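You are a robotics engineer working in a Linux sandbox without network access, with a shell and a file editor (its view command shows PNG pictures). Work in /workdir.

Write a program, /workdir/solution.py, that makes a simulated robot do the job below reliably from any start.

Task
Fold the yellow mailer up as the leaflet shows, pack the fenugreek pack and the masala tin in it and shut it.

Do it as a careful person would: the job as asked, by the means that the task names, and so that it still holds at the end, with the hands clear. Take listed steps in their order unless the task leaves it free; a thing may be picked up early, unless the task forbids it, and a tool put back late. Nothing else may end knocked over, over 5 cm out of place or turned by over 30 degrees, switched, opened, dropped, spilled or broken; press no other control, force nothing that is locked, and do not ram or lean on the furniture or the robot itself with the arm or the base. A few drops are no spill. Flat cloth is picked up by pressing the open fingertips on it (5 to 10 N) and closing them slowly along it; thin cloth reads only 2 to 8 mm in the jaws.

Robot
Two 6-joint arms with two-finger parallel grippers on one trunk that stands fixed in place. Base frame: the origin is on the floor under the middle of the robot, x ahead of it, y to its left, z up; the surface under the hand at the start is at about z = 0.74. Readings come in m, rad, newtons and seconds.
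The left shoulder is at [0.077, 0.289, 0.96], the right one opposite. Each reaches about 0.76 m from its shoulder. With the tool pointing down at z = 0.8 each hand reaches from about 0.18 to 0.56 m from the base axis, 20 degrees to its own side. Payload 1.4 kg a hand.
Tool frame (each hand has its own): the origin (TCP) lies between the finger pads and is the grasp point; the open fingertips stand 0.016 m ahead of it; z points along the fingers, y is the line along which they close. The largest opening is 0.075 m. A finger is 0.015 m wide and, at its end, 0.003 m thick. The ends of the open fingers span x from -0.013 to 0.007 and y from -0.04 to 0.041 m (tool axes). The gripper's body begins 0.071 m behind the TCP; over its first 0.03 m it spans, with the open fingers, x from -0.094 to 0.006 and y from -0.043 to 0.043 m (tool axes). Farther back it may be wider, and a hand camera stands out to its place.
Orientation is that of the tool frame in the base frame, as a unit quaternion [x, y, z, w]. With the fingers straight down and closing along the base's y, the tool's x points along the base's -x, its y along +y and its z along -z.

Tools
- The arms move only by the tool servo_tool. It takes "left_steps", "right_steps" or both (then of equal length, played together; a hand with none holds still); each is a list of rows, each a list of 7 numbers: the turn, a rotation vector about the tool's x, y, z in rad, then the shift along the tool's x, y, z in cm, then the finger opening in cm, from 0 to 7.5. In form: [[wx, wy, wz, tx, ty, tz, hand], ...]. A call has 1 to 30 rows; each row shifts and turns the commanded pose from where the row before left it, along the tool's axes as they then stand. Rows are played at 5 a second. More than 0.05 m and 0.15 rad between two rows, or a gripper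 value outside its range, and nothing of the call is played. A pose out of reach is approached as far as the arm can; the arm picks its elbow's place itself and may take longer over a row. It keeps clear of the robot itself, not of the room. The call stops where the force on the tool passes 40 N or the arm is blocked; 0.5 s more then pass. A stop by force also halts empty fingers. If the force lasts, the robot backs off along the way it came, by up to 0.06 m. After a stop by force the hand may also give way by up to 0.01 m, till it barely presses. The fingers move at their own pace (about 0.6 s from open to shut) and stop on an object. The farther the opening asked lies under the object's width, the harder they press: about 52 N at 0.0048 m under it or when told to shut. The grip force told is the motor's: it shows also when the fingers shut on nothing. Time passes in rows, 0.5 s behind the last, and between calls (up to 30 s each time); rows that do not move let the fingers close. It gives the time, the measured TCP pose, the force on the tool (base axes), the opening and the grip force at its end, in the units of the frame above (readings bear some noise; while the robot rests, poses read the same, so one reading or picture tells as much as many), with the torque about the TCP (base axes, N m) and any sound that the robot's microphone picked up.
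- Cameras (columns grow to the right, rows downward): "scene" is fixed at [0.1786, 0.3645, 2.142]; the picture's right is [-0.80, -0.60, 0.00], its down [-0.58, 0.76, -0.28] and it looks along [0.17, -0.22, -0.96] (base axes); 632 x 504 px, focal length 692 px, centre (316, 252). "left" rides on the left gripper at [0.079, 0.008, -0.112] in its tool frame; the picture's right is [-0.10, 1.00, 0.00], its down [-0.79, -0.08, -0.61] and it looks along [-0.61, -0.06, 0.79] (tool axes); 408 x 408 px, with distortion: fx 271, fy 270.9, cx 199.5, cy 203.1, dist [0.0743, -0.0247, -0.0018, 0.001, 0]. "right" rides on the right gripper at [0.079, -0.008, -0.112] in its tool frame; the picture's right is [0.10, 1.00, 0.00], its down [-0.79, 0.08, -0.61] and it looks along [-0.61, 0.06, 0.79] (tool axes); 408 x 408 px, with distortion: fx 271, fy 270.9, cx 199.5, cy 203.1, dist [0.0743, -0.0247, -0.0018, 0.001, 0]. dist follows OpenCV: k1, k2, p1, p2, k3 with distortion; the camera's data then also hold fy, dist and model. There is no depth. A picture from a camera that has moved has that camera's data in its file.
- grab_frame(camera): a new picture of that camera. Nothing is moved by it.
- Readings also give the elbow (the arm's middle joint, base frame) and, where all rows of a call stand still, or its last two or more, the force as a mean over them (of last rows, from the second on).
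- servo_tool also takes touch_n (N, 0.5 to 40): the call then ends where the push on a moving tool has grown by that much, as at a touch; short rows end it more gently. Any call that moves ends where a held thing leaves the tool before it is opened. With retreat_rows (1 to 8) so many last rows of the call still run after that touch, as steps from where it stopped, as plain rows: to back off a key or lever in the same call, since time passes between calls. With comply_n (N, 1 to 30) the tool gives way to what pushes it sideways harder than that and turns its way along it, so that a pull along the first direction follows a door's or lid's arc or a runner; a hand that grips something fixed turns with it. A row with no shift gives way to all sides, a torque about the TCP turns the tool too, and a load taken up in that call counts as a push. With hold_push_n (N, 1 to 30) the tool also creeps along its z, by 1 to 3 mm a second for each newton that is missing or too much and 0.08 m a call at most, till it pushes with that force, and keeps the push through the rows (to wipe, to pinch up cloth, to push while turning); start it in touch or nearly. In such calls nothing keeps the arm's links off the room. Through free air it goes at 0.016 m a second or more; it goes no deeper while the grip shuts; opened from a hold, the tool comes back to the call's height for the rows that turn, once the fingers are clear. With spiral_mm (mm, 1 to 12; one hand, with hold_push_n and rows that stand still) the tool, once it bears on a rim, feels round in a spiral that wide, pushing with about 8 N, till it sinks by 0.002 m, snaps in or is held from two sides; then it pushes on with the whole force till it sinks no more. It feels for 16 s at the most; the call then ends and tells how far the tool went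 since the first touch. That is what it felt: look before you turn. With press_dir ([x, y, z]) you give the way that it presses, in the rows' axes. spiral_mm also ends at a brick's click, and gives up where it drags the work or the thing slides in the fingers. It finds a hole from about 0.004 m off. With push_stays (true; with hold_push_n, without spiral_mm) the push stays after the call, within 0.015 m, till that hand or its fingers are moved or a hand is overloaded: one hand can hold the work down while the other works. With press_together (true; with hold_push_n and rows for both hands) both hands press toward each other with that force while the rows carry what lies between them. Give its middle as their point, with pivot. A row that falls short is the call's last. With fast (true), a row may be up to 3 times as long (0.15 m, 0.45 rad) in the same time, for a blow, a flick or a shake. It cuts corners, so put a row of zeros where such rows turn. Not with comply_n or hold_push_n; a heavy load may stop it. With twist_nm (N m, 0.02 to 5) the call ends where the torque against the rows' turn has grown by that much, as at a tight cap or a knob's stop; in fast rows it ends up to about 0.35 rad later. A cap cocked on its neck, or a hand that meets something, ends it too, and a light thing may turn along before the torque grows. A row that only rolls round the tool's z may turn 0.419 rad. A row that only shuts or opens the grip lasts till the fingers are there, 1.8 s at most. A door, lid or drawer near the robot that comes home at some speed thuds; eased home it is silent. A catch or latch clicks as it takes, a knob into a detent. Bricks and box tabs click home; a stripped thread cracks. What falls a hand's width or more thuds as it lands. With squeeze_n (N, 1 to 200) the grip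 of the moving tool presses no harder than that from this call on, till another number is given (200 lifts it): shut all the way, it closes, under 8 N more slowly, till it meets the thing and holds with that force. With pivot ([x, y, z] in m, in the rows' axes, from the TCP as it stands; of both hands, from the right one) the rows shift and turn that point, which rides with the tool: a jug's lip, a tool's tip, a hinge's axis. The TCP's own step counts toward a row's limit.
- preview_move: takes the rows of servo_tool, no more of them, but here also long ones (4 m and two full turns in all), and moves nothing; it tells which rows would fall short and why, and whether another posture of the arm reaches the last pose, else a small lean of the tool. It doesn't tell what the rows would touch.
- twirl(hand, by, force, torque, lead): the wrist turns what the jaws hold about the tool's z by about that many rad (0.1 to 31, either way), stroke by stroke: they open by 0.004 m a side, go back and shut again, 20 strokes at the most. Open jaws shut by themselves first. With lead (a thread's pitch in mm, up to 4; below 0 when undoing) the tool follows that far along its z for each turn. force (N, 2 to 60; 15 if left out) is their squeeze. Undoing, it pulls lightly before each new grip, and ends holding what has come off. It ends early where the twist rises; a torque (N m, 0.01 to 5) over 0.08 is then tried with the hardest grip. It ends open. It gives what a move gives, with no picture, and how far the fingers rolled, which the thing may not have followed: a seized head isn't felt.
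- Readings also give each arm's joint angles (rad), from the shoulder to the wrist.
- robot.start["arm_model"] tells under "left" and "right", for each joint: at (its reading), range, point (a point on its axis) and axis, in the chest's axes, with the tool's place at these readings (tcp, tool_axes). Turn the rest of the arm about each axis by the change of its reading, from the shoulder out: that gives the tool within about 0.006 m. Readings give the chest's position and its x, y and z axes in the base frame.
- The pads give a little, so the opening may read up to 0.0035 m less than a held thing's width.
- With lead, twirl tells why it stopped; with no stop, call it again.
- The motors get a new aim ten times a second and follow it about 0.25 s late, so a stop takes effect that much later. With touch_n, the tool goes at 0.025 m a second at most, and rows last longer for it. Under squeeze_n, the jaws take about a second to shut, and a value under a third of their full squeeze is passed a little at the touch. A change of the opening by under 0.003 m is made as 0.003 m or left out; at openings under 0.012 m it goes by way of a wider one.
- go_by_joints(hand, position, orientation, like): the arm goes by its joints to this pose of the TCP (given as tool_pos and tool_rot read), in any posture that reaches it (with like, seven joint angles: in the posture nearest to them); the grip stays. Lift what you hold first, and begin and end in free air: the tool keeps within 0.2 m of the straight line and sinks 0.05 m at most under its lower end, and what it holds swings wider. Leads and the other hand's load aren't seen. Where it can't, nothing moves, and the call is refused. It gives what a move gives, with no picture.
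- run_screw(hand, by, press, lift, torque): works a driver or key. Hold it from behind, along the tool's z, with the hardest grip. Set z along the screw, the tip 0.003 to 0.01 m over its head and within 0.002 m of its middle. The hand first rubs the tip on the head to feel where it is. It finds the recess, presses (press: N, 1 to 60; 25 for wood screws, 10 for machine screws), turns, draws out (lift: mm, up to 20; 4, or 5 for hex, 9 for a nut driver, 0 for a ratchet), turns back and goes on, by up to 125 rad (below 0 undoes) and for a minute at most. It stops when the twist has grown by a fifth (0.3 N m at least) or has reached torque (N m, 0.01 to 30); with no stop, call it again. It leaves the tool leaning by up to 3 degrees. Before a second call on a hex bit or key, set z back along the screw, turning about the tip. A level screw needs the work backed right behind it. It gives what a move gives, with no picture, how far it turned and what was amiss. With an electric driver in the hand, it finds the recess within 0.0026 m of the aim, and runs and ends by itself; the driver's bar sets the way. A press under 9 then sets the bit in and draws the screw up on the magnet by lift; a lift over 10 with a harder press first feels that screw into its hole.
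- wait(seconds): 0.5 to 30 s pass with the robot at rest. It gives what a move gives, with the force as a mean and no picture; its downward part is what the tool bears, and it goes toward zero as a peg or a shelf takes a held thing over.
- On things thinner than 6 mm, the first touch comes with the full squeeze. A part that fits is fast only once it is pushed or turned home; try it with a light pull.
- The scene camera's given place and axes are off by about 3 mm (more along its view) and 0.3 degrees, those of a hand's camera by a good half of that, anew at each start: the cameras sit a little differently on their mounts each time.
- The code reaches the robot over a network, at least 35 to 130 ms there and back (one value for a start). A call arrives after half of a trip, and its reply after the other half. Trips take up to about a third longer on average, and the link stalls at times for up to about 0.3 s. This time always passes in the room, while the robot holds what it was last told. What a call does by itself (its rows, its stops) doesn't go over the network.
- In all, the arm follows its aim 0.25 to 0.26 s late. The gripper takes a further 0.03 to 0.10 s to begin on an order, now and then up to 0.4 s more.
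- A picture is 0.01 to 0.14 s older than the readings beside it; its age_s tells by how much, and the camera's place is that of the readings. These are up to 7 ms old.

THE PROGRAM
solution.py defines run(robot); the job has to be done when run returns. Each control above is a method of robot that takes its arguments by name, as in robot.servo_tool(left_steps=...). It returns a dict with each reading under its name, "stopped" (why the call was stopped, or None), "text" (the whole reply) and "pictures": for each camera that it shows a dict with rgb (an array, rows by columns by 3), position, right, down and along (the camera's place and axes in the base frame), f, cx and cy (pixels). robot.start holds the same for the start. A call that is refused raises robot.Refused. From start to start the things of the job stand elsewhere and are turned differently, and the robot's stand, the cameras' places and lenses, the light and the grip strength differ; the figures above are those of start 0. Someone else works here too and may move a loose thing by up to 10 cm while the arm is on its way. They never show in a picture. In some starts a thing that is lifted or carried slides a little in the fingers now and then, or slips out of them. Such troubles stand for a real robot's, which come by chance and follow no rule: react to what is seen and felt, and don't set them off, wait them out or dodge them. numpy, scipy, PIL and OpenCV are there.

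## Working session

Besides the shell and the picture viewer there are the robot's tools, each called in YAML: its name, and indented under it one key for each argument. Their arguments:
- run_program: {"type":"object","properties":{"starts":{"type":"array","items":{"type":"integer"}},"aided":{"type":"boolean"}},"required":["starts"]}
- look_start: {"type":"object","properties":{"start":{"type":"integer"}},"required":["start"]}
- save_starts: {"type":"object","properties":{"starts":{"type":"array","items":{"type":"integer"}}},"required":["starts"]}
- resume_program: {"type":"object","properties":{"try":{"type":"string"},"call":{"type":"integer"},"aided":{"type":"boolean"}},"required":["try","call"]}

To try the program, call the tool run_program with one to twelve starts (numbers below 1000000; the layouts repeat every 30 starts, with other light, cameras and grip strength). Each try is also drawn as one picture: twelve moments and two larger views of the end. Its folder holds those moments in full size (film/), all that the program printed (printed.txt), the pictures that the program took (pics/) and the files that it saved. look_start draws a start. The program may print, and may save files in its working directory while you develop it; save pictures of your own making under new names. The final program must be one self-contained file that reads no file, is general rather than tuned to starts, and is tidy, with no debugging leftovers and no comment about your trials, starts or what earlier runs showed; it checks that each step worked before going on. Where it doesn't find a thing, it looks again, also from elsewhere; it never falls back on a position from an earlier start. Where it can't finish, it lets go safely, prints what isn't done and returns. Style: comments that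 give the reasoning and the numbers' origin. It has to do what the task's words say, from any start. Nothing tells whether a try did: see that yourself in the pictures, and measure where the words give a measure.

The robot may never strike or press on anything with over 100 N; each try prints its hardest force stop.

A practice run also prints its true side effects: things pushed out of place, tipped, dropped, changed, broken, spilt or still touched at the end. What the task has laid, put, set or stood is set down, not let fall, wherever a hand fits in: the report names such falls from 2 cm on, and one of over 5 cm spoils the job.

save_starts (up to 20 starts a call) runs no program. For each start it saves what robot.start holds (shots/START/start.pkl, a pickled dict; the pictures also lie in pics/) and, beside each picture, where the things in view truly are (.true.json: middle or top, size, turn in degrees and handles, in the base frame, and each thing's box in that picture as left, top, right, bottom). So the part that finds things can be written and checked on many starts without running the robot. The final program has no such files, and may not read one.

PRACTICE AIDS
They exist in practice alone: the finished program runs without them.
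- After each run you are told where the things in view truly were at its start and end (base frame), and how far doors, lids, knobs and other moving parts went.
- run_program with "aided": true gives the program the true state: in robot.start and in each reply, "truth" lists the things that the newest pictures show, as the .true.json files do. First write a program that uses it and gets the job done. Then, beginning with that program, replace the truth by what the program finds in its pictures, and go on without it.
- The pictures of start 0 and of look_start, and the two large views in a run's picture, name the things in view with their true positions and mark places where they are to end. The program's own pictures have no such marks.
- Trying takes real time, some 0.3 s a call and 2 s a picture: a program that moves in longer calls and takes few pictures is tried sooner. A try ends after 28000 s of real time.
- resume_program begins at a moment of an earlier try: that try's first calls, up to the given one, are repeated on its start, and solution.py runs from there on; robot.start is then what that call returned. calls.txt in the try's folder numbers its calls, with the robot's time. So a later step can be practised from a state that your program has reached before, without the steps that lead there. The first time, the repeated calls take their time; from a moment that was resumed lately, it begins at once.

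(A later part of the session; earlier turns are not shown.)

```bash
cd /workdir; wc -l src/*.py; cat src/e_job.py
```

```text
   301 src/a_geometry.py
   405 src/b_ways.py
   293 src/c_motion.py
   412 src/d_sight.py
   147 src/d_watch.py
   682 src/e_job.py
    20 src/z_run.py
  2260 total
# ---------------------------------------------------------------- the job
SIDEWAYS = [(s * a, b) for s in (-1, 1) for a in (35, 45, 55, 65, 75) for b in (-20, -10, 0, 10, 20, 32, 45)]
FLOOR_SPOTS = [(u, v, 0) for u in (-80, -40, 0, 40, 80) for v in (-30, 0, 25)]
WALL_SPOTS = [(s * u, v, (u - 165) / 100) for s in (-1, 1) for u in (165, 177, 190) for v in (-18, -8, 4)]
PLACES = np.array([(x, y, yaw) for x in (*range(270, 320, 10), *range(320, 490, 20)) for y in range(-80, 410, 40) for yaw in range(-135, -50, 10)], float)
WING_SPOTS = [(side + ' wing', (s * u, v), (s * later, v)) for side, s in SIGN.items() for u, later, v in ((122, 106, 200), (112, 100, 216))]
FLAP_SPOTS = [('flap', (u, v)) for u in (-68, 68) for v in (252, 265)]
GENTLE = 9
HOME = np.array([400, 190, -113])


PERCHES = lattice((100, -520, 960), (460, 680, 1140), 60)


def aimed(eyes, target, roll):
    """Tool poses that put the camera at these places and the target into the free upper half of its picture."""
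    along = unit(target - eyes)
    level = unit(np.cross(Z, along))
    axes = np.stack([np.cross(level, along), level, along], -1) @ spin(Z, np.radians(roll)) @ spin(Y, np.radians(17))
    return frame(axes, eyes) @ shift((-79, 0, 112))


def sprung(angle):
    """Where a crease comes to rest that has been held at this angle for a few seconds."""
    return 0.66 * angle - 14


class Job(Sight):
    def __init__(self, robot):
        super().__init__(robot)
        self.used = []

    def perch(self, hand, boxes, far=400, watch=None, shun=None):
        """Send a hand to wait beside the box, with its camera on it, out of the scene camera's way and clear of the
        postures that the other arm is to take."""
        points = np.vstack([moved(box, cloud(self.angles)[::20]) for box in boxes])
        target, watch = moved(boxes[-1], (0, 45, 20)), points if watch is None else watch
        poses = np.vstack([aimed(PERCHES, target, roll) for roll in (-40, 0, 40, 140, 180, 220)])
        q, margin = hand.roughly(poses)
        good = (margin > 0.15) & (trunk_gap(poses) > 25)
        poses, q = poses[good], q[good]
        hull, links = moved(poses, HULL), bones(forward(hand.side, q)[1])
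        near = cKDTree(points).query(hull[:, ::3])[0].min(-1)
        arm = np.concatenate([links[:, 3:], moved(poses, BLOCKS.mean(1)), poses[:, None, :3, 3]], 1) - self.eye
        aside = np.sqrt(np.maximum((arm ** 2).sum(-1)[..., None] - (arm @ unit(watch - self.eye).T) ** 2, 0)).min(1)
        sight = moved(poses, (79, 0, -112)) - target
        cost = 12 * (aside < 65).mean(1) + abs(np.linalg.norm(sight, axis=1) - far) / 80 + abs(unit(sight)[:, 2] - 0.62) * 4 \
            + np.maximum(150 - near, 0) / 25 + joint_distance(q, hand.goal) / 600 \
            + np.maximum((poses[:, 1, 3] - target[1]) * SIGN[hand.side] + 100, 0) / 10 \
            + 99 * ((self.ground.above(hull).min(-1) < 30) | (hull[..., 2].min(-1) < TABLE + 60) | (links[..., 1].min(-1) < -560))
        best = np.argsort(cost)[:300]
        others = [self.hands[other(hand.side)].q, *([] if shun is None else shun)]
        gap = np.min([arms_gap(hand.side, q[best], one) for one in others], 0)
        best = best[(cost[best] + np.maximum(70 - gap, 0) / 5).argmin()]
        if joint_distance(q[best], hand.goal) > 30:
            self.travel(hand, poses[best], 75)

    def review(self):
        """Both hands aside, the one that lies on top first, and a look with all three cameras; from other distances if
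        the pictures make no sense."""
        for far, least in ((400, 0.6), (520, 0.5), (330, 0.4), (450, 0.25)):
            for hand in sorted(self.hands.values(), key=lambda hand: -hand.pose()[2, 3]):
                self.perch(hand, [self.box], far)
            if self.survey(least):
                return
        raise Trouble('the box is not to be made out')

    def stand_clear(self, far, *toward):
        """Both arms out of the scene camera's view of the whole table."""
        for hand in sorted(self.hands.values(), key=lambda hand: -abs(hand.pose()[1, 3])):
            self.perch(hand, [self.box, *toward], far, flat(lattice((230, -420), (700, 520), 60)) + TABLE * Z)

    def get_bearings(self):
        """Find the blank and what stands around it: roughly at first, then with both arms far out of the picture."""
        self.eye = camera_pose(self.robot.start['pictures']['scene'])[:3, 3]
        for far in (None, 560, 440, 660):
            if far:
                self.stand_clear(far)
            view = self.view('scene')
            score, place = find_blank(view)
            items = [spot for match, spot in (find_item(view, name) for name in ITEMS) if match > SURE]
            self.box = lying(*place)
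            self.ground = Ground(view, self.box, items)
            if far and score > 0.5 and items:
                break
        if score < 0.3:
            raise Trouble('the mailer is nowhere to be seen')
        # The leaflet's drawings, the wooden board and some cloths come close to the card's colour.
        blank = Fit([view], place, {})
        clutter = np.uint8(view.yellow > 0.2) & (1 - cv2.dilate(blank.silhouette(0, blank.panels()), disc(8)))
        self.clutter = cv2.dilate(cv2.morphologyEx(clutter, cv2.MORPH_CLOSE, disc(18)), disc(2))
        self.review()

    def plan(self, work, hold=None, drags=2, enough=9):
        """Choose hand and ways.  Where the box lies badly for all of them, it is first drawn to a better place.
        A step that keeps failing turns more and more to other ways than those that it has used."""
        for pose in self.used[:-1]:
            work.merit -= 0.4 * (np.linalg.norm(moved(work.poses[:, -1], HULL) - moved(pose, HULL), axis=-1).mean(1) < 50)
        for attempt in range(drags + 1):
            best = choose(self.hands, self.box, self.ground, work, hold)
            if attempt == drags or (best and best[0] > min(work.merit.max() + (hold.merit.max() - 1.3 if hold else 0) + 0.5, enough)):
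                break
            haul = None
            with suppress(Trouble):
                haul = self.better_place(work, hold, best[0] + 0.45 if best else -9)
            if haul is None:
                break
            self.drag(*haul)
        if best is None:
            raise Trouble('no way to get at it')
        note('plan %.2f %s room %.0f' % (best[0], best[1], work.room[best[2]]), hold and self.tell(hold.poses[best[3], 0]), self.tell(work.poses[best[2], 1]))
        _, side, i, j = best
        self.used.append(work.poses[i, -1])
        if hold:
            self.make_way(self.hands[other(side)], self.box @ hold.poses[j], 35)
        else:
            self.make_way(self.hands[side], self.box @ work.poses[i])
        return self.hands[side], i, j

    def make_way(self, hand, poses, gap=50):
        """Send the other arm aside if it is near to where a hand's arm will be in any of these poses."""
        idle, q = self.hands[other(hand.side)], hand.roughly(poses)[0]
        if arms_gap(hand.side, q, idle.q).min() < gap:
            self.perch(idle, [self.box], shun=q)

    def better_place(self, work, hold, least):
        """(goal, hand, ways, index) of a haul to where the ways score better, or towards there; or None."""
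        start, held = place_of(self.box), {**self.angles, FRONT: max(self.angle(FRONT), 80)}
        grounded = (95, 160) if self.angle('floor') > 8 else (0,) if self.angle(BACK) > 8 else (0, 95, 160)
        for gripped in (False,) if self.angle(FRONT) < 36 else (True, False):
            ways = pinch_ways(FRONT, [self.angles, held], held) if gripped else \
                hold_ways([self.angles] * 2, [(u, v, abs(u) / 250 + abs(v - 45) / 300) for u in (-50, 0, 50) for v in grounded])
            here = {side: ways.ranked(hand, self.box, self.ground, 0.08, 999) for side, hand in self.hands.items()}
            if any(here.values()):
                break
        # A fingertip pressed on the floor cannot turn the blank.
        places = PLACES if gripped else np.unique(PLACES * (1, 1, 0) + start * Z, axis=0)
        places = places[self.ground.bears(lying(*places.T), self.angles)]
        toll = sum(np.linalg.norm((places - to) * (1, 1, 3), axis=1) for to in (start, HOME)) / 500
        hopes = np.array([[work.hope(hand, lying(*place), self.ground) for place in places] for hand in self.hands.values()]) - toll
        likely = [i for i in dict.fromkeys(np.argsort(-hopes).T.ravel()) if hopes[:, i].max() > -9]
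        best, worth = None, -9
        for count, i in enumerate(likely[:30 if least > -9 else 150]):
            if best and count >= 30:
                break
            found = choose(self.hands, lying(*places[i]), self.ground, work, hold, 0.13)
            for share in (1, 0.7, 0.4) if found and found[0] > least else ():
                goal, value = start + (places[i] - start) * share, found[0] - toll[i] - 3 * (1 - share)
                if value > worth and abs(goal - start).max() > 8 and (carrier := self.carrier(ways, here, goal)):
                    best, worth = (goal, *carrier), value
        return best

    def carrier(self, ways, here, goal):
        """The best (hand, ways, index) that can draw the box from where it lies to a goal, or None."""
        found, heading = [], unit(moved(inverse(self.box), lying(*goal)[:3, 3]))
        for side, hand in self.hands.items() if self.ground.bears(lying(*goal), self.angles) else ():
            there = {i: (score, q) for score, i, q in ways.ranked(hand, lying(*goal), self.ground, 0.08, 999)}
            # A pressed finger that points the way it goes digs in.
            found += [(score + there[i][0] - ways.press / 4 * max(ways.poses[i, 0, :3, 2] @ heading, 0), side, i)
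                      for score, i, q in here[side] if i in there and abs(q - there[i][1]).max() < 2]
        return found and (self.hands[max(found)[1]], ways, max(found)[2])

    def drag(self, goal, hand, ways, i):
        """Draw the box over the table: by a wall that stands up, else by a fingertip pressed on its floor."""
        note('drag', place_of(self.box), goal)
        ends, poses = np.array([self.box, lying(*goal)]), ways.poses[i]
        pinned = len(poses) == 1
        self.perch(self.hands[other(hand.side)], ends, shun=hand.roughly(ends @ poses[-1])[0])
        self.brace(hand, ways, i, 12 if pinned else 0)
        steps = [inverse(self.box) @ lying(*p) for p in np.linspace(place_of(self.box), goal, 4)]
        force = 7 * unit(steps[-1][:3, 3]) - 12 * Z if pinned else NO_FORCE
        self.move(hand, [(step @ poses[-1], 0, force) for step in steps], step=16, swing=0.06)
        self.box = lying(*goal)
        self.unbrace(hand)
        self.review()

    def pinch(self, hand, near, held, force=NO_FORCE):
        self.move(hand, [near], step=15, hold=1)
        self.settle(hand, 3)
        self.move(hand, [(near, 16), (held, 0, force)], step=5, hold=4, squeeze_n=40)
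        if hand.width < 1.6:
            raise Trouble('the jaws shut on nothing')

    def let_go(self, hand, pose, aside=0):
        """A wall that springs back against a finger would ride up with it, so the jaws can open more to the front."""
        pose = shift(-aside * Y) @ pose
        self.move(hand, [(pose, 26 + 1.8 * aside)] * 4 + [pose @ shift(-45 * Z)], hold=0)
        if self.rocks():
            self.withdraw(hand, pose @ shift(-45 * Z), 70 * Z)

    def brace(self, hand, ways, i, press=None):
        """Take hold of the box: one pose pins it to the table, several grip its front wall."""
        poses = self.holds[hand.side] = ways.poses[i]
        if len(poses) == 1:
            rise = max(61.5 - moved(poses[0], TIP)[1], 0) * np.tan(np.radians(min(self.angle('floor'), 50)))
            self.travel(hand, self.box @ shift((25 + rise) * Z) @ poses[0], ways.stages[0][1])
            self.loose.add('floor')
            self.move(hand, [shift(8 * Z) @ poses[0], poses[0]], step=12, hold=1)
            self.angles['floor'] *= rise == 0
            self.move(hand, [(poses[0], None, -part * (press or 16) * Z) for part in (0.3, 0.6, 1)])
        else:
            self.travel(hand, self.box @ poses[0], 44)
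            self.look(hand)
            self.loose.add(FRONT)
            self.pinch(hand, poses[1], poses[2], -(10 if press is None else press) * Z)

    def unbrace(self, hand):
        poses, pose = self.holds.pop(hand.side), self.at(hand)
        if len(poses) == 1:
            self.move(hand, [(pose, None, -8 * Z), pose, shift(20 * Z) @ pose], hold=0)
            if self.rocks():
                self.withdraw(hand, shift(20 * Z) @ pose, 60 * Z)
        else:
            self.let_go(hand, poses[2], 10)

    def engage(self, hand, down, press):
        """Press the open fingertips down and shut the jaws slowly.  Tells whether they hold the ear by two edges."""
        self.move(hand, [down, (down, None, -3 * Z)], hold=1)
        self.move(hand, [(down, None, -press * part * Z) for part in (0.5, 1)], hold=1)
        widths = np.arange(Bite.SPAN - 8, max(hand.width - 2, Bite.SPAN), 3)[::-1]
        self.move(hand, [(down, width, -press * Z) for width in widths], hold=2, squeeze_n=28)
        return hand.width > Bite.SPAN - 3.5

    def bite(self):
        tilts = {tilt: bite_ways(self.angles, tilt) for tilt in (62, 52, 42)}
        again = self.angle(BACK) > 5
        with suppress(Trouble):
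            self.plan(tilts[52 if again else 42])
        scores = {tilt: (choose(self.hands, self.box, self.ground, tilts[tilt]) or [-9])[0] for tilt in (62, 52)}
        most = next((tilt for tilt in scores if scores[tilt] > (0.2 if again else 0.9)), 42)
        hand, i, _ = self.plan(tilts[most], drags=0)
        bite = tilts[most].details[i]
        for tilt, press in ((-0.5, 18), (1.5, 22), (-2, 18), (0.5, 24)):
            self.travel(hand, self.box @ bite.pose(0, 28), 75)
            self.look(hand)
            self.loose.add(BACK)
            self.move(hand, [(bite.pose(tilt, 9), 75)], step=20)
            self.settle(hand)
            try:
                held = self.engage(hand, bite.pose(tilt), press)
            except Trouble as trouble:
                note(trouble)
                held = self.engage(hand, bite.pose(tilt), 13)
            note(' engaged', tilt, '%.1f' % hand.width)
            if held:
                with suppress(Slip):
                    self.move(hand, [(bite.pose(tilt), None, -15 * Z) for tilt in np.linspace(0, most, 7)[1:]], swing=0.045, hold=0, squeeze_n=28)
                note(' levered', most, '%.1f' % hand.width)
                if hand.width > Bite.SPAN - 5:
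                    break
            self.unhook(hand, bite)
        else:
            raise Trouble('the jaws got no hold')
        self.wait(6)
        self.move(hand, [(bite.pose(most), hand.width + 5, -6 * Z)], hold=4)
        self.move(hand, [(bite.pose(most), Bite.SPAN - 10, -6 * Z)], hold=3, squeeze_n=10)
< truncated lines 266-427 >
...  self.unbrace(holder)
        self.review()

    def picks(self, hand, item, size):
        """Tool poses that take an item where it lies, for each grip with five rolls, the least first; and a function
        that tells which of them the hand can get to with the box at some place."""
        poses = item @ np.array([[side_grip(size, lean, roll, flip) for roll in (0, 5, -5, 10, -10)] for lean, flip in GRIPS])
        stops, card = np.stack([poses, shift(60 * Z) @ poses], 2), cloud(self.angles)[::2]
        good = (hand.roughly(stops)[1].min(2) > 0.12) & (trunk_gap(stops).min(2) > 15) & (self.ground.above(moved(poses, CORNERS)).min(2) > 0)

        def free(box):
            points, clear = moved(box, card), good.copy()
            points = points[np.linalg.norm((points - item[:3, 3])[:, :2], axis=1) < 220]
            clear[good] = body_gap(moved(inverse(poses[good]), points)).min(1, initial=99) > 12
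            return clear

        return poses, free

    def find(self, name, foot):
        """Look for an item with every camera, and again with the arms elsewhere."""
        for far, y in ((None, 0), (440, -200), (560, 0), (400, -350), (660, 200)):
            if far:
                self.stand_clear(far, lying(360, y, -90))
            for camera in ('scene', RIGHT, LEFT):
                if (item := self.spot(name, camera, foot)) is not None:
                    return item
        raise Trouble(f'the {name} is nowhere to be seen')

    def close_in(self, hand, name, item, foot, grip, later):
        """Bring the open hand over an item till its own camera shows it there.  Gives the pose to take it in."""
        for _ in range(4):
            poses, free = self.picks(hand, item, ITEMS[name][0])
            if not (rolls := free(self.box)[grip]).any():
                raise Trouble(f'the {name} is out of reach')
            pose = poses[grip, rolls.argmax()]
            self.make_way(hand, np.array([shift(60 * Z) @ pose, pose, *later]))
            self.travel(hand, shift(60 * Z) @ pose, 75)
            item, before = self.spot(name, hand.side, foot), item
            if item is None:
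                break
            item = item @ turn(Z, 180 * (item[:3, 0] @ before[:3, 0] < 0))
            if np.linalg.norm(item[:3, 3] - before[:3, 3]) < 25 and item[:3, 0] @ before[:3, 0] > cos(20):
                return item @ inverse(before) @ pose
        raise Trouble(f'the {name} is not where it was')

    def set_down(self, hand, pose, width):
        """Lower what the jaws hold till it rests (pose in the floor's frame), and let go."""
        self.settle(hand)
        self.move(hand, [shift(8 * Z) @ pose], step=12, hold=1, squeeze_n=GENTLE)
        self.move(hand, [pose, (pose, None, -3 * Z)], step=4, squeeze_n=GENTLE)
        hand.load = hand.load[:0]
        self.move(hand, [(pose, width + 8)] * 3 + [shift(60 * Z) @ pose], hold=0, squeeze_n=200)

    def pack(self, name, rest, attempt):
        """An item lies on the board, unless it has been dropped or pushed off it."""
        size, foot = ITEMS[name][0], (BOARD, BOARD, 0)[attempt % 3]
        work, item = place_ways(self.angles, size, rest), self.find(name, foot)
        free = {side: self.picks(hand, item, size)[1] for side, hand in self.hands.items()}
        work.barred = lambda side, box: ~free[side](box).any(1)[work.details]
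        hand, i, _ = self.plan(work, enough=0.9)
        lean, flip = GRIPS[work.details[i]]
        pick = self.close_in(hand, name, item, foot, work.details[i], self.box @ work.poses[i])
        pose = inverse(self.box) @ pick
        self.move(hand, [shift(25 * Z) @ pose], step=20)
        self.settle(hand)
        self.move(hand, [pose], step=10)
        self.move(hand, [(pose, size[1] - 10)], hold=6, squeeze_n=GENTLE)
        note(' holds %.1f' % hand.width)
        if abs(hand.width - size[1]) > 6:
            self.move(hand, [(pose, 75)] * 3 + [shift(60 * Z) @ pose], hold=0, squeeze_n=200)
            raise Trouble(f'the {name} is not in the jaws')
        hand.load = moved(inverse(side_grip(size, lean, 0, flip)), lattice((-size[0] / 2, -size[1] / 2, 0), (size[0] / 2, size[1] / 2, size[2]), 20))
        try:
            self.move(hand, [shift(60 * Z) @ pose], step=15, squeeze_n=GENTLE)
            self.travel(hand, self.box @ work.poses[i, 0], size[1] - 10, 0.6, GENTLE)
            self.look(hand)
            self.move(hand, [work.poses[i, 0]], squeeze_n=GENTLE)
            self.set_down(hand, work.poses[i, 2], size[1])
        except Trouble:
            if len(hand.load) and abs(hand.width - size[1]) < 6:
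                self.travel(hand, shift(60 * Z) @ pick, size[1] - 10, 0.6, GENTLE)
                self.set_down(hand, inverse(self.box) @ pick, size[1])
            raise
        finally:
            hand.load = hand.load[:0]
        self.move(hand, [shift(15 * Z) @ work.poses[i, 0]])
        self.take_stock(self.view(hand.side))
        self.review()

    def work_off(self, *steps):
        """Steps are (what, due, act, tries).  The first that is due is done, till the pictures show none due.  One that
        has just failed waits for the others, which may get the box into a better place."""
        tried, used, failed = {step[0]: 0 for step in steps}, {step[0]: [] for step in steps}, set()
        while due := [step for step in steps if step[1]()]:
            left = [step for step in due if tried[step[0]] < step[3]]
            if not left:
                raise Trouble(due[0][0])
            what, _, act, _ = min(left, key=lambda step: step[0] in failed)
            note('--', what, tried[what])
            tried[what], self.used = tried[what] + 1, used[what]
            try:
                self.attempt(what, act, tried[what] - 1)
                failed.clear()
            except Trouble as trouble:
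                note('TROUBLE', trouble)
                failed.add(what)
                self.back_off()

    def attempt(self, what, act, count):
        act(count)

    def back_off(self):
        """Both hands let go and draw back along their fingers."""
        for hand in sorted(self.hands.values(), key=lambda hand: hand.side in self.holds):
            if np.linalg.norm(self.at(hand)[:2, 3]) < 290:
                pose, opening = self.at(hand), 0 if hand.width < 1.6 else min(75, hand.width + 20)
                with suppress(Trouble):
                    self.move(hand, [pose] * 2 + [(pose, opening)] * 3 + [pose @ shift(-45 * Z)], hold=0, squeeze_n=200)
        self.holds.clear()
        self.review()

    def tip(self, to):
        """The two halves of the blank balance each other about the back wall's crease, so a light touch lays either
        one down.  With the lid down the front wall is up in the air, where the jaws can get at it."""
        spots = [(BACK, (u, 108)) for u in (-70, 0, 70)] + [('lid', (u, 160)) for u in (-60, 60)] if to else \
            [('floor', (u, -20)) for u in (-70, 0, 70)]
        self.push([{'floor': to}], spots, None, (BACK, 'lid', 'floor'), -10)

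    def front_fold(self, to, tilt, skew):
        """(path, entry) for the front wall, from the floor tipped so far.  The jaws come in from above, askew to the
        wall, and in shutting turn it about their tips, which presses the floor some of the way down."""
        slope = tilt + self.angle(FRONT)
        steep = max(slope, min(slope + skew, 80))
        floor = np.degrees(np.arcsin(np.clip(sin(tilt) - 51 / 123 * (sin(steep) - sin(slope)), 0, 1)))
        states = [{'floor': tilt}, {'floor': 0, FRONT: 88}, {'floor': 0, FRONT: to}, {'floor': floor, FRONT: steep - floor}]
        *path, entry = [{**self.angles, **state} for state in states]
        return path, entry

    def best_fold(self):
        """(angle, skew) for folding the front wall of the tipped blank where it lies now, or None.  The card slips out of
        jaws that are more askew than its angle of friction, some 35 degrees; but steep jaws need the least room."""
        for skew in (24, 32, 40):
            for to, least in ((140, 1.2), (120, 1.2), (100, 0.9)):
                with suppress(Trouble):
                    best = choose(self.hands, self.box, self.ground, pinch_ways(FRONT, *self.front_fold(to, self.angle(BACK), skew)))
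                    if best and best[0] > least:
                        return to, skew

    def lift_front(self):
        """Close to the robot there is no room for the hand, unless the lid is raised so that the blank tips farther."""
        fold, tipped = self.best_fold(), self.angle('floor') > 8
        if not fold and self.angle(BACK) < 38:
            return self.tip(0) if tipped else self.lift_lid(85, FLOOR_SPOTS + WALL_SPOTS)
        if not tipped:
            return self.tip(self.angle(BACK))
        self.raise_front(*fold or (100, 36))

    def raise_front(self, to, skew=36):
        self.fold(FRONT, *self.front_fold(to, self.angle('floor'), skew), None, 0.5, 8)

    def lift_lid(self, to, holds):
        """The lid's own crease gives elastically under the push, by 16 degrees in the end."""
        self.push([{BACK: (self.angle(BACK) + to) / 2, 'lid': 8}, {BACK: to, 'lid': 16}], WING_SPOTS + FLAP_SPOTS, pins(holds, 64),
                  (BACK, 'lid'), 0.45 * to, [(0, 0), (0, -20), (0, -40)], SIDEWAYS, enough=9 if to > 90 else -1)

    def crease_back(self):
        self.push([{BACK: 150}], [(BACK, (u, 112)) for u in (-82, 82)], pins(WALL_SPOTS, 64), (BACK, 'lid', 'left back ear', 'right back ear'),
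                  60, [(0, 0), (0, -20), (0, -40)], SIDEWAYS, 22)

    def raise_walls(self):
        angle = self.angle
        self.work_off(('back wall not lifted', lambda: angle(BACK) < 15 and angle(FRONT) < 36, lambda _: self.bite(), 8),
                      ('front wall not lifted', lambda: angle(BACK) >= 15 and angle(FRONT) < 36, lambda _: self.lift_front(), 10))
        self.work_off(('front wall not up', lambda: angle(FRONT) < 74, lambda attempt: self.raise_front(140 - attempt % 3 * 5), 6),
                      ('lid in the way', lambda: angle(FRONT) < 74 and angle(BACK) < 38, lambda _: self.lift_lid(85, WALL_SPOTS), 2))
        self.work_off(('lid not lifted', lambda: angle(BACK) < 64, lambda _: self.lift_lid(136, WALL_SPOTS), 7))
        for least, tries in ((83, 2), (81, 3)):
            with suppress(Trouble):
                self.work_off(('back wall not up', lambda: angle(BACK) < least, lambda _: self.crease_back(), tries))

    def fold_ears(self):
        def fold_in(side, wall, least):
            name = f'{side} {wall.split()[0]} ear'
            return f'{name} not in', lambda: self.angle(name) < least, lambda attempt: self.ear(side, wall, 142 + attempt % 3 * 5), 3

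        # The side wall can push an ear the rest of the way, but less surely the more of it is left.
        with suppress(Trouble):
            self.work_off(*(fold_in(side, wall, 74) for side in SIDES for wall in (FRONT, BACK)))
        self.work_off(*(fold_in(side, wall, 58) for side in SIDES for wall in (FRONT, BACK)))

    def lock_sides(self):
        def lift(side):
            return f'{side} wall not lifted', lambda: self.angle(side + ' outer wall') < 25, lambda _: self.raise_side(side), 4

        def lock(side):
            return f'{side} wall not locked', lambda: not self.locked(side), lambda _: self.roll(side), 6

        self.work_off(lift(RIGHT), lift(LEFT))
        # A bent wing is in the hand's way, and can be pushed straight only once the other wall holds the back wall.
        self.work_off(*map(lock, sorted(SIDES, key=lambda side: max(self.angle(side + ' wing'), 4) + 2 * (side == LEFT))))

    def fill(self):
        self.work_off((PACK + ' not packed', lambda: PACK not in self.packed, lambda attempt: self.pack(PACK, HALF, attempt), 6))
        self.work_off((TIN + ' not packed', lambda: TIN not in self.packed, lambda attempt: self.pack(TIN, HALF + 18, attempt), 6))

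    def wing(self, side, to):
        s, name, lid = SIGN[side], side + ' wing', self.angle('lid')
        start = self.angle(name)
        changes = [{name: start + (to - start) * part, 'lid': lid + give} for part, give in ((.25, 8), (.5, 3), (.75, -4), (1, -9))]
        self.push(changes, [(name, (s * 136, 188), (s * 134, 186))], grip_ways, (), 60, [(-30 * s, -25), (-50 * s, -20), (-45 * s, -45)], most=6)

    def bend_flap(self):
        path = [{**self.angles, **change} for change in ({}, {'flap': 50, 'lid': -12}, {'flap': 100, 'lid': -10})]
        self.fold('flap', path, path[0], grip_ways, 0.55)

    def close(self):
        angle = self.angle

        def is_open():
            return angle(BACK, 'lid') < 172

        def wing_out(side):
            return is_open() and angle(side + ' wing') < 80

        def flap_out():
            return is_open() and (angle('flap') < 35 or angle('lid') > 9)

        def fold_in(side):
            return f'{side} wing not folded', lambda: wing_out(side), lambda attempt: self.wing(side, min(157 + 3 * attempt, 163)), 5

        for _ in range(4):
            self.work_off(fold_in(RIGHT), fold_in(LEFT))
            with suppress(Trouble):
                self.work_off(('flap not bent', flap_out, lambda _: self.bend_flap(), 2))
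            with suppress(Trouble):
                return self.work_off(('lid not shut', is_open, lambda _: self.shut(), 1))
        raise Trouble('lid not shut')

    def shut(self):
        """Jaws astride the ridge squeeze the flap past the right angle and keep it so, till its end is inside the
        front wall.  Springing back against that wall, it holds the lid shut."""
        lid, flap, level = self.angle('lid'), self.angle('flap'), 180 - self.angle(BACK)
        keys = [(lid, flap, -44 * cos(flap) - 8, 12, 44, 8), (lid, max(flap, 90), 0, 8, 44, 0), (lid, max(flap, 112), 20, 2, 45, 0),
                (lid, 139, 37, 0, 46, 0), (45, 139, 37, 0, 46, 0), (70, 136, 36, 0, 44, 0), (76, 104, 30, 0, 20, 0),
                (83, 95, 26, 0, 6, 12), (level, 90, 24, 0, -3, 18)]
        work = astride_ways(keys, self.angles)
        hand, i, _ = self.plan(work)
        way = work.details[i]
        self.travel(hand, self.box @ work.poses[i, 0], way.at(0)[1])
        self.look(hand)
        self.loose |= {'lid', 'flap', 'left wing', 'right wing'}
        self.move(hand, [way.at(0)[:2]], step=15)
        self.settle(hand)
        self.insist(hand, way, 0, 3, 12, squeeze_n=30)
        for key in np.arange(3, 8, 0.5):
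            with suppress(Slip):
                self.move(hand, [(*way.at(key + more)[:2], -min(key + more - 3, 1) * 2 * Z) for more in (0.125, 0.25, 0.375, 0.5)], step=10, hold=0, squeeze_n=30)
        end = way.at(8)[0]
        for press in (8, 14, 20):
            self.move(hand, [(end, None, -press * Z)], hold=4)
        self.wait(5)
        self.move(hand, [end, shift(15 * Z) @ end], step=4)
        self.move(hand, [shift(110 * Z) @ end], step=15)
        self.expect({'lid': level, 'flap': 89})
        self.review()
```

```bash
cd /workdir; sed -n 264,430p src/e_job.py
```

```text
            self.move(hand, [(bite.pose(0), Bite.SPAN - 10, -6 * Z), (bite.pose(-9, 4), None, -10 * Z)], swing=0.07, hold=1)
        self.move(hand, [bite.pose(-9, 8), (bite.pose(0, 28), 75)], hold=0)

    def fold(self, name, path, entry, holds, back, press=0):
        """Pinch a panel and carry it through these states, then part of the way back."""
        work = pinch_ways(name, path, entry)
        hold = holds and holds(path)
        hand, i, j = self.plan(work, hold)
        helper = self.hands[other(hand.side)]
        if hold:
            self.brace(helper, hold, j)
        self.travel(hand, self.box @ work.poses[i, 0], 44)
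        self.look(hand)
        self.loose.add(name)
        self.pinch(hand, *work.poses[i, 1:3], -press * Z)
        parts = np.linspace(0, 1, 13)
        arc = [folded(between([entry] + path[1:], part))[INDEX[name]] @ work.details[i] for part in parts]
        self.move(hand, [(pose, 0, -press * Z) for pose in arc[1:]], step=14)
        self.wait(4)
        arc = [pose for pose, part in zip(arc, parts) if part >= back][::-1]
        self.move(hand, [(pose, 0, -press / 2 * Z) for pose in arc])
        self.let_go(hand, arc[-1], 10 * (name == FRONT))
        self.expect({name: sprung(path[-1][name])})
        self.angles['floor'] *= self.angle(BACK) < 28
        if hold:
            self.unbrace(helper)
        self.review()

    def shove(self, hand, work, i, spring, force=0, most=0):
        """Push the card along its path and follow it back as far as it springs.  A force, which the arm would not give
        by itself, grows from a fourth on the way to the whole at the end; or up to the most is added as it is lacking."""
        push = work.details[i]
        self.travel(hand, self.box @ work.poses[i, 0], 0)
        self.look(hand)
        self.move(hand, [work.poses[i, 0]], hold=1)
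        self.settle(hand, 2.5)
        self.move(hand, [work.poses[i, 1], work.poses[i, 2]], step=15, hold=0)
        self.loose |= {moving(push.path), push.spot[0]}
        steps = np.linspace(0, push.keys, int(push.keys * 5) + 2)
        arc, _, axes, _ = zip(*map(push.at, steps))
        normals = facing(push.path) * np.array(axes)[..., 2]
        if most:
            self.insist(hand, push, 0, push.keys + 1.5, most)
        else:
            forces = force * unit(normals - 0.7 * Z)
            self.move(hand, [(pose, 0, min(2 * step / push.keys, 1) * 0.35 * full) for pose, step, full in zip(arc, steps, forces)], step=14)
            self.move(hand, [(arc[-1], 0, part * forces[-1]) for part in np.minimum(np.arange(0.35, 2, 0.1), 1)])
        back = [pose for pose, step in zip(arc, steps) if (push.keys - step) * 40 < spring + 15][::-1]
        self.move(hand, back + [back[-1] @ shift(-45 * Z)], hold=0)

    def push(self, changes, spots, holds, touching=(), spring=65, sways=((0, 0),), leans=LEANS, force=0, most=0, enough=9):
        path = [{**self.angles, **({'floor': 0} if holds else {}), **change} for change in [{}] + changes]
        work, hold = push_ways(path, spots, touching, sways, leans), holds and holds([self.angles] + path if self.angle('floor') else path)
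        hand, i, j = self.plan(work, hold, enough=enough)
        holder = self.hands[other(hand.side)]
        if hold:
            self.brace(holder, hold, j)
        self.shove(hand, work, i, spring, force, most)
        name, to = next(iter(changes[-1].items()))
        self.expect({name: to if name == 'floor' else max(sprung(to), self.angles[name])})
        if hold:
            self.unbrace(holder)
        self.review()

    def ear(self, side, wall, to):
        s, name, up = SIGN[side], f'{side} {wall.split()[0]} ear', self.angles[wall]
        start = self.angles.get(name, 0)
        changes = [{name: start + (to - start) * part, wall: up + give} for part, give in ((.25, 4), (.5, 1), (.75, -4), (1, -8))]
        if wall == FRONT:
            spots, sways = [(name, (s * 143, -84), (s * 138, -84))], [(0, 0), (-25 * s, 0)]
        else:
            spots, sways = [(name, (s * 145, 98), (s * 142, 98))], [(-30 * s, -25), (-50 * s, -20)]
        self.push(changes, spots, pins(FLOOR_SPOTS + [(-s * 125, v, 0.5) for v in (-20, 10)]), (), 60, sways, most=6)

    def beside(self, hand, ways):
        """The best way for a hand while the other one stays where it is."""
        for _, i, q in ways.ranked(hand, self.box, self.ground, 0.08):
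            if arms_gap(hand.side, q, self.hands[other(hand.side)].q).min() > 15:
                return i
        raise Trouble('no way past the other arm')

    def raise_side(self, side):
        """The box is lifted by its front wall, so that a fingertip gets under the flat side wall and can push it up."""
        work = roll_ways(Roll.RAISE, side, {**self.angles, FRONT: 81})
        hold = grip_ways([self.angles] + [stage[0] for stage in work.stages[2:]], 81)
        hand, i, j = self.plan(work, hold)
        holder, roll = self.hands[other(hand.side)], work.details[i]
        self.brace(holder, hold, j)
        self.angles[FRONT] = 81
        self.travel(hand, self.box @ work.poses[i, 0], 0)
        self.look(hand)
        self.loose.update(roll.names[:2])
        grip = inverse(self.box) @ holder.placed(holder.goal)[0]
        if roll.flat:
            self.move(holder, [shift(34 * Z) @ grip], step=8, hold=0)
            self.move(hand, [work.poses[i, 0] @ shift(35 * Z)], step=15, hold=1)
            self.settle(hand)
            self.move(hand, [work.poses[i, 1]], step=10)
            self.move(holder, [grip, (grip, None, -10 * Z)], step=6, hold=0)
        self.move(hand, [roll.at(step)[:2] for step in np.linspace(0, 3, 13)], step=14)
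        self.wait(2)
        back = [roll.at(step)[0] for step in np.linspace(3, 1, 5)]
        self.move(hand, back + [back[-1] @ shift(-45 * Z)], hold=0)
        self.expect({roll.names[0]: sprung(92)})
        self.unbrace(holder)
        self.review()

    def roll(self, side):
        wing, second, held = side + ' wing', self.locked(other(side)), {**self.angles, FRONT: 87}
        lid = {BACK: 88, 'lid': 4, wing: 2} if second else {BACK: 88, 'lid': max(self.angle('lid'), 9), wing: self.angle(wing) + 4}
        work = roll_ways(Roll.OVER, side, {**held, **lid})
        hold = grip_ways([self.angles] + [stage[0] for stage in work.stages[2:]])
        if second:
            change, rest, spots = {'lid': -8, wing: -18}, {'lid': 2, wing: 0}, [(wing, (SIGN[side] * 134, v)) for v in (195, 210)]
        else:
            change, rest, spots = {BACK: 94}, {BACK: 84}, (FLAP_SPOTS + WING_SPOTS) * (self.angle(BACK) < 80)
        if spots:
            nudges = push_ways([held, {**held, **change}], spots, (BACK, 'lid'), leans=SIDEWAYS + LEANS[::2])
            work.barred = lambda arm, box: np.full(len(work.poses), nudges.hope(self.hands[arm], box, self.ground, 0.08) == -9)
        hand, i, j = self.plan(work, hold)
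        holder, roll = self.hands[other(hand.side)], work.details[i]
        self.brace(holder, hold, j)
        self.angles[FRONT] = 87
        if spots:
            k = self.beside(hand, nudges)
            note('nudge', nudges.details[k].spot, self.tell(nudges.poses[k, 1]))
            self.shove(hand, nudges, k, 20, most=3)
            self.expect(rest)
        self.travel(hand, self.box @ work.poses[i, 0], 0)
        self.look(hand)
        self.move(hand, [work.poses[i, 0]], hold=1)
        self.settle(hand, 2.5)
        self.loose.update(roll.names)
        self.move(hand, [roll.at(step)[:2] for step in np.arange(0, 2.1, 0.2)], step=12, hold=0, squeeze_n=200)
        clicks, end = self.clicks, roll.at(9)[0]
        self.insist(hand, roll, 2, 8, 20, squeeze_n=35)
        with suppress(Slip):
            self.move(hand, [roll.at(step)[:2] for step in (8.25, 8.5, 8.75)] + [(end, 0)], hold=8, squeeze_n=28)
        # Squeezed flat, the wall may stand on its two tabs just beyond their slots.  Leaning inward pries it open again.
        for squeeze, lean in ((28, 0), (28, 6), (28, 12), (28, 17), (45, 0), (45, 8), (45, 16), (45, 21)):
            if self.clicks < clicks + 2:
                leaning = turn(Y, -SIGN[side] * lean, moved(end, TIP) + 15 * Z) @ end
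                with suppress(Trouble):
                    self.move(hand, [(leaning, 0, -12 * Z)], swing=0.04, squeeze_n=squeeze)
        with suppress(Slip):
            self.move(hand, [(end, 0)], swing=0.04, squeeze_n=20)
        self.move(hand, [(end, hand.width + 20)] * 4 + [end @ shift(-75 * Z)], hold=0, squeeze_n=200)
        self.expect(dict.fromkeys(roll.names, 90))
        top = upright(roll.heading, 0, roll.ahead, (SIGN[side] * 97.5, -10, 66))
        self.move(hand, [(shift(25 * Z) @ top, 0)] * 3 + [shift(15 * Z) @ top])
        self.settle(hand)
        for press in (0, 8, 14, 20, 26):
            self.move(hand, [(top, 0, -press * Z)], step=8)
        self.move(hand, [top, shift(25 * Z) @ top], hold=0)
        self.unbrace(holder)
        self.review()

    def picks(self, hand, item, size):
        """Tool poses that take an item where it lies, for each grip with five rolls, the least first; and a function
        that tells which of them the hand can get to with the box at some place."""
        poses = item @ np.array([[side_grip(size, lean, roll, flip) for roll in (0, 5, -5, 10, -10)] for lean, flip in GRIPS])
        stops, card = np.stack([poses, shift(60 * Z) @ poses], 2), cloud(self.angles)[::2]
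        good = (hand.roughly(stops)[1].min(2) > 0.12) & (trunk_gap(stops).min(2) > 15) & (self.ground.above(moved(poses, CORNERS)).min(2) > 0)

        def free(box):
            points, clear = moved(box, card), good.copy()
            points = points[np.linalg.norm((points - item[:3, 3])[:, :2], axis=1) < 220]
```

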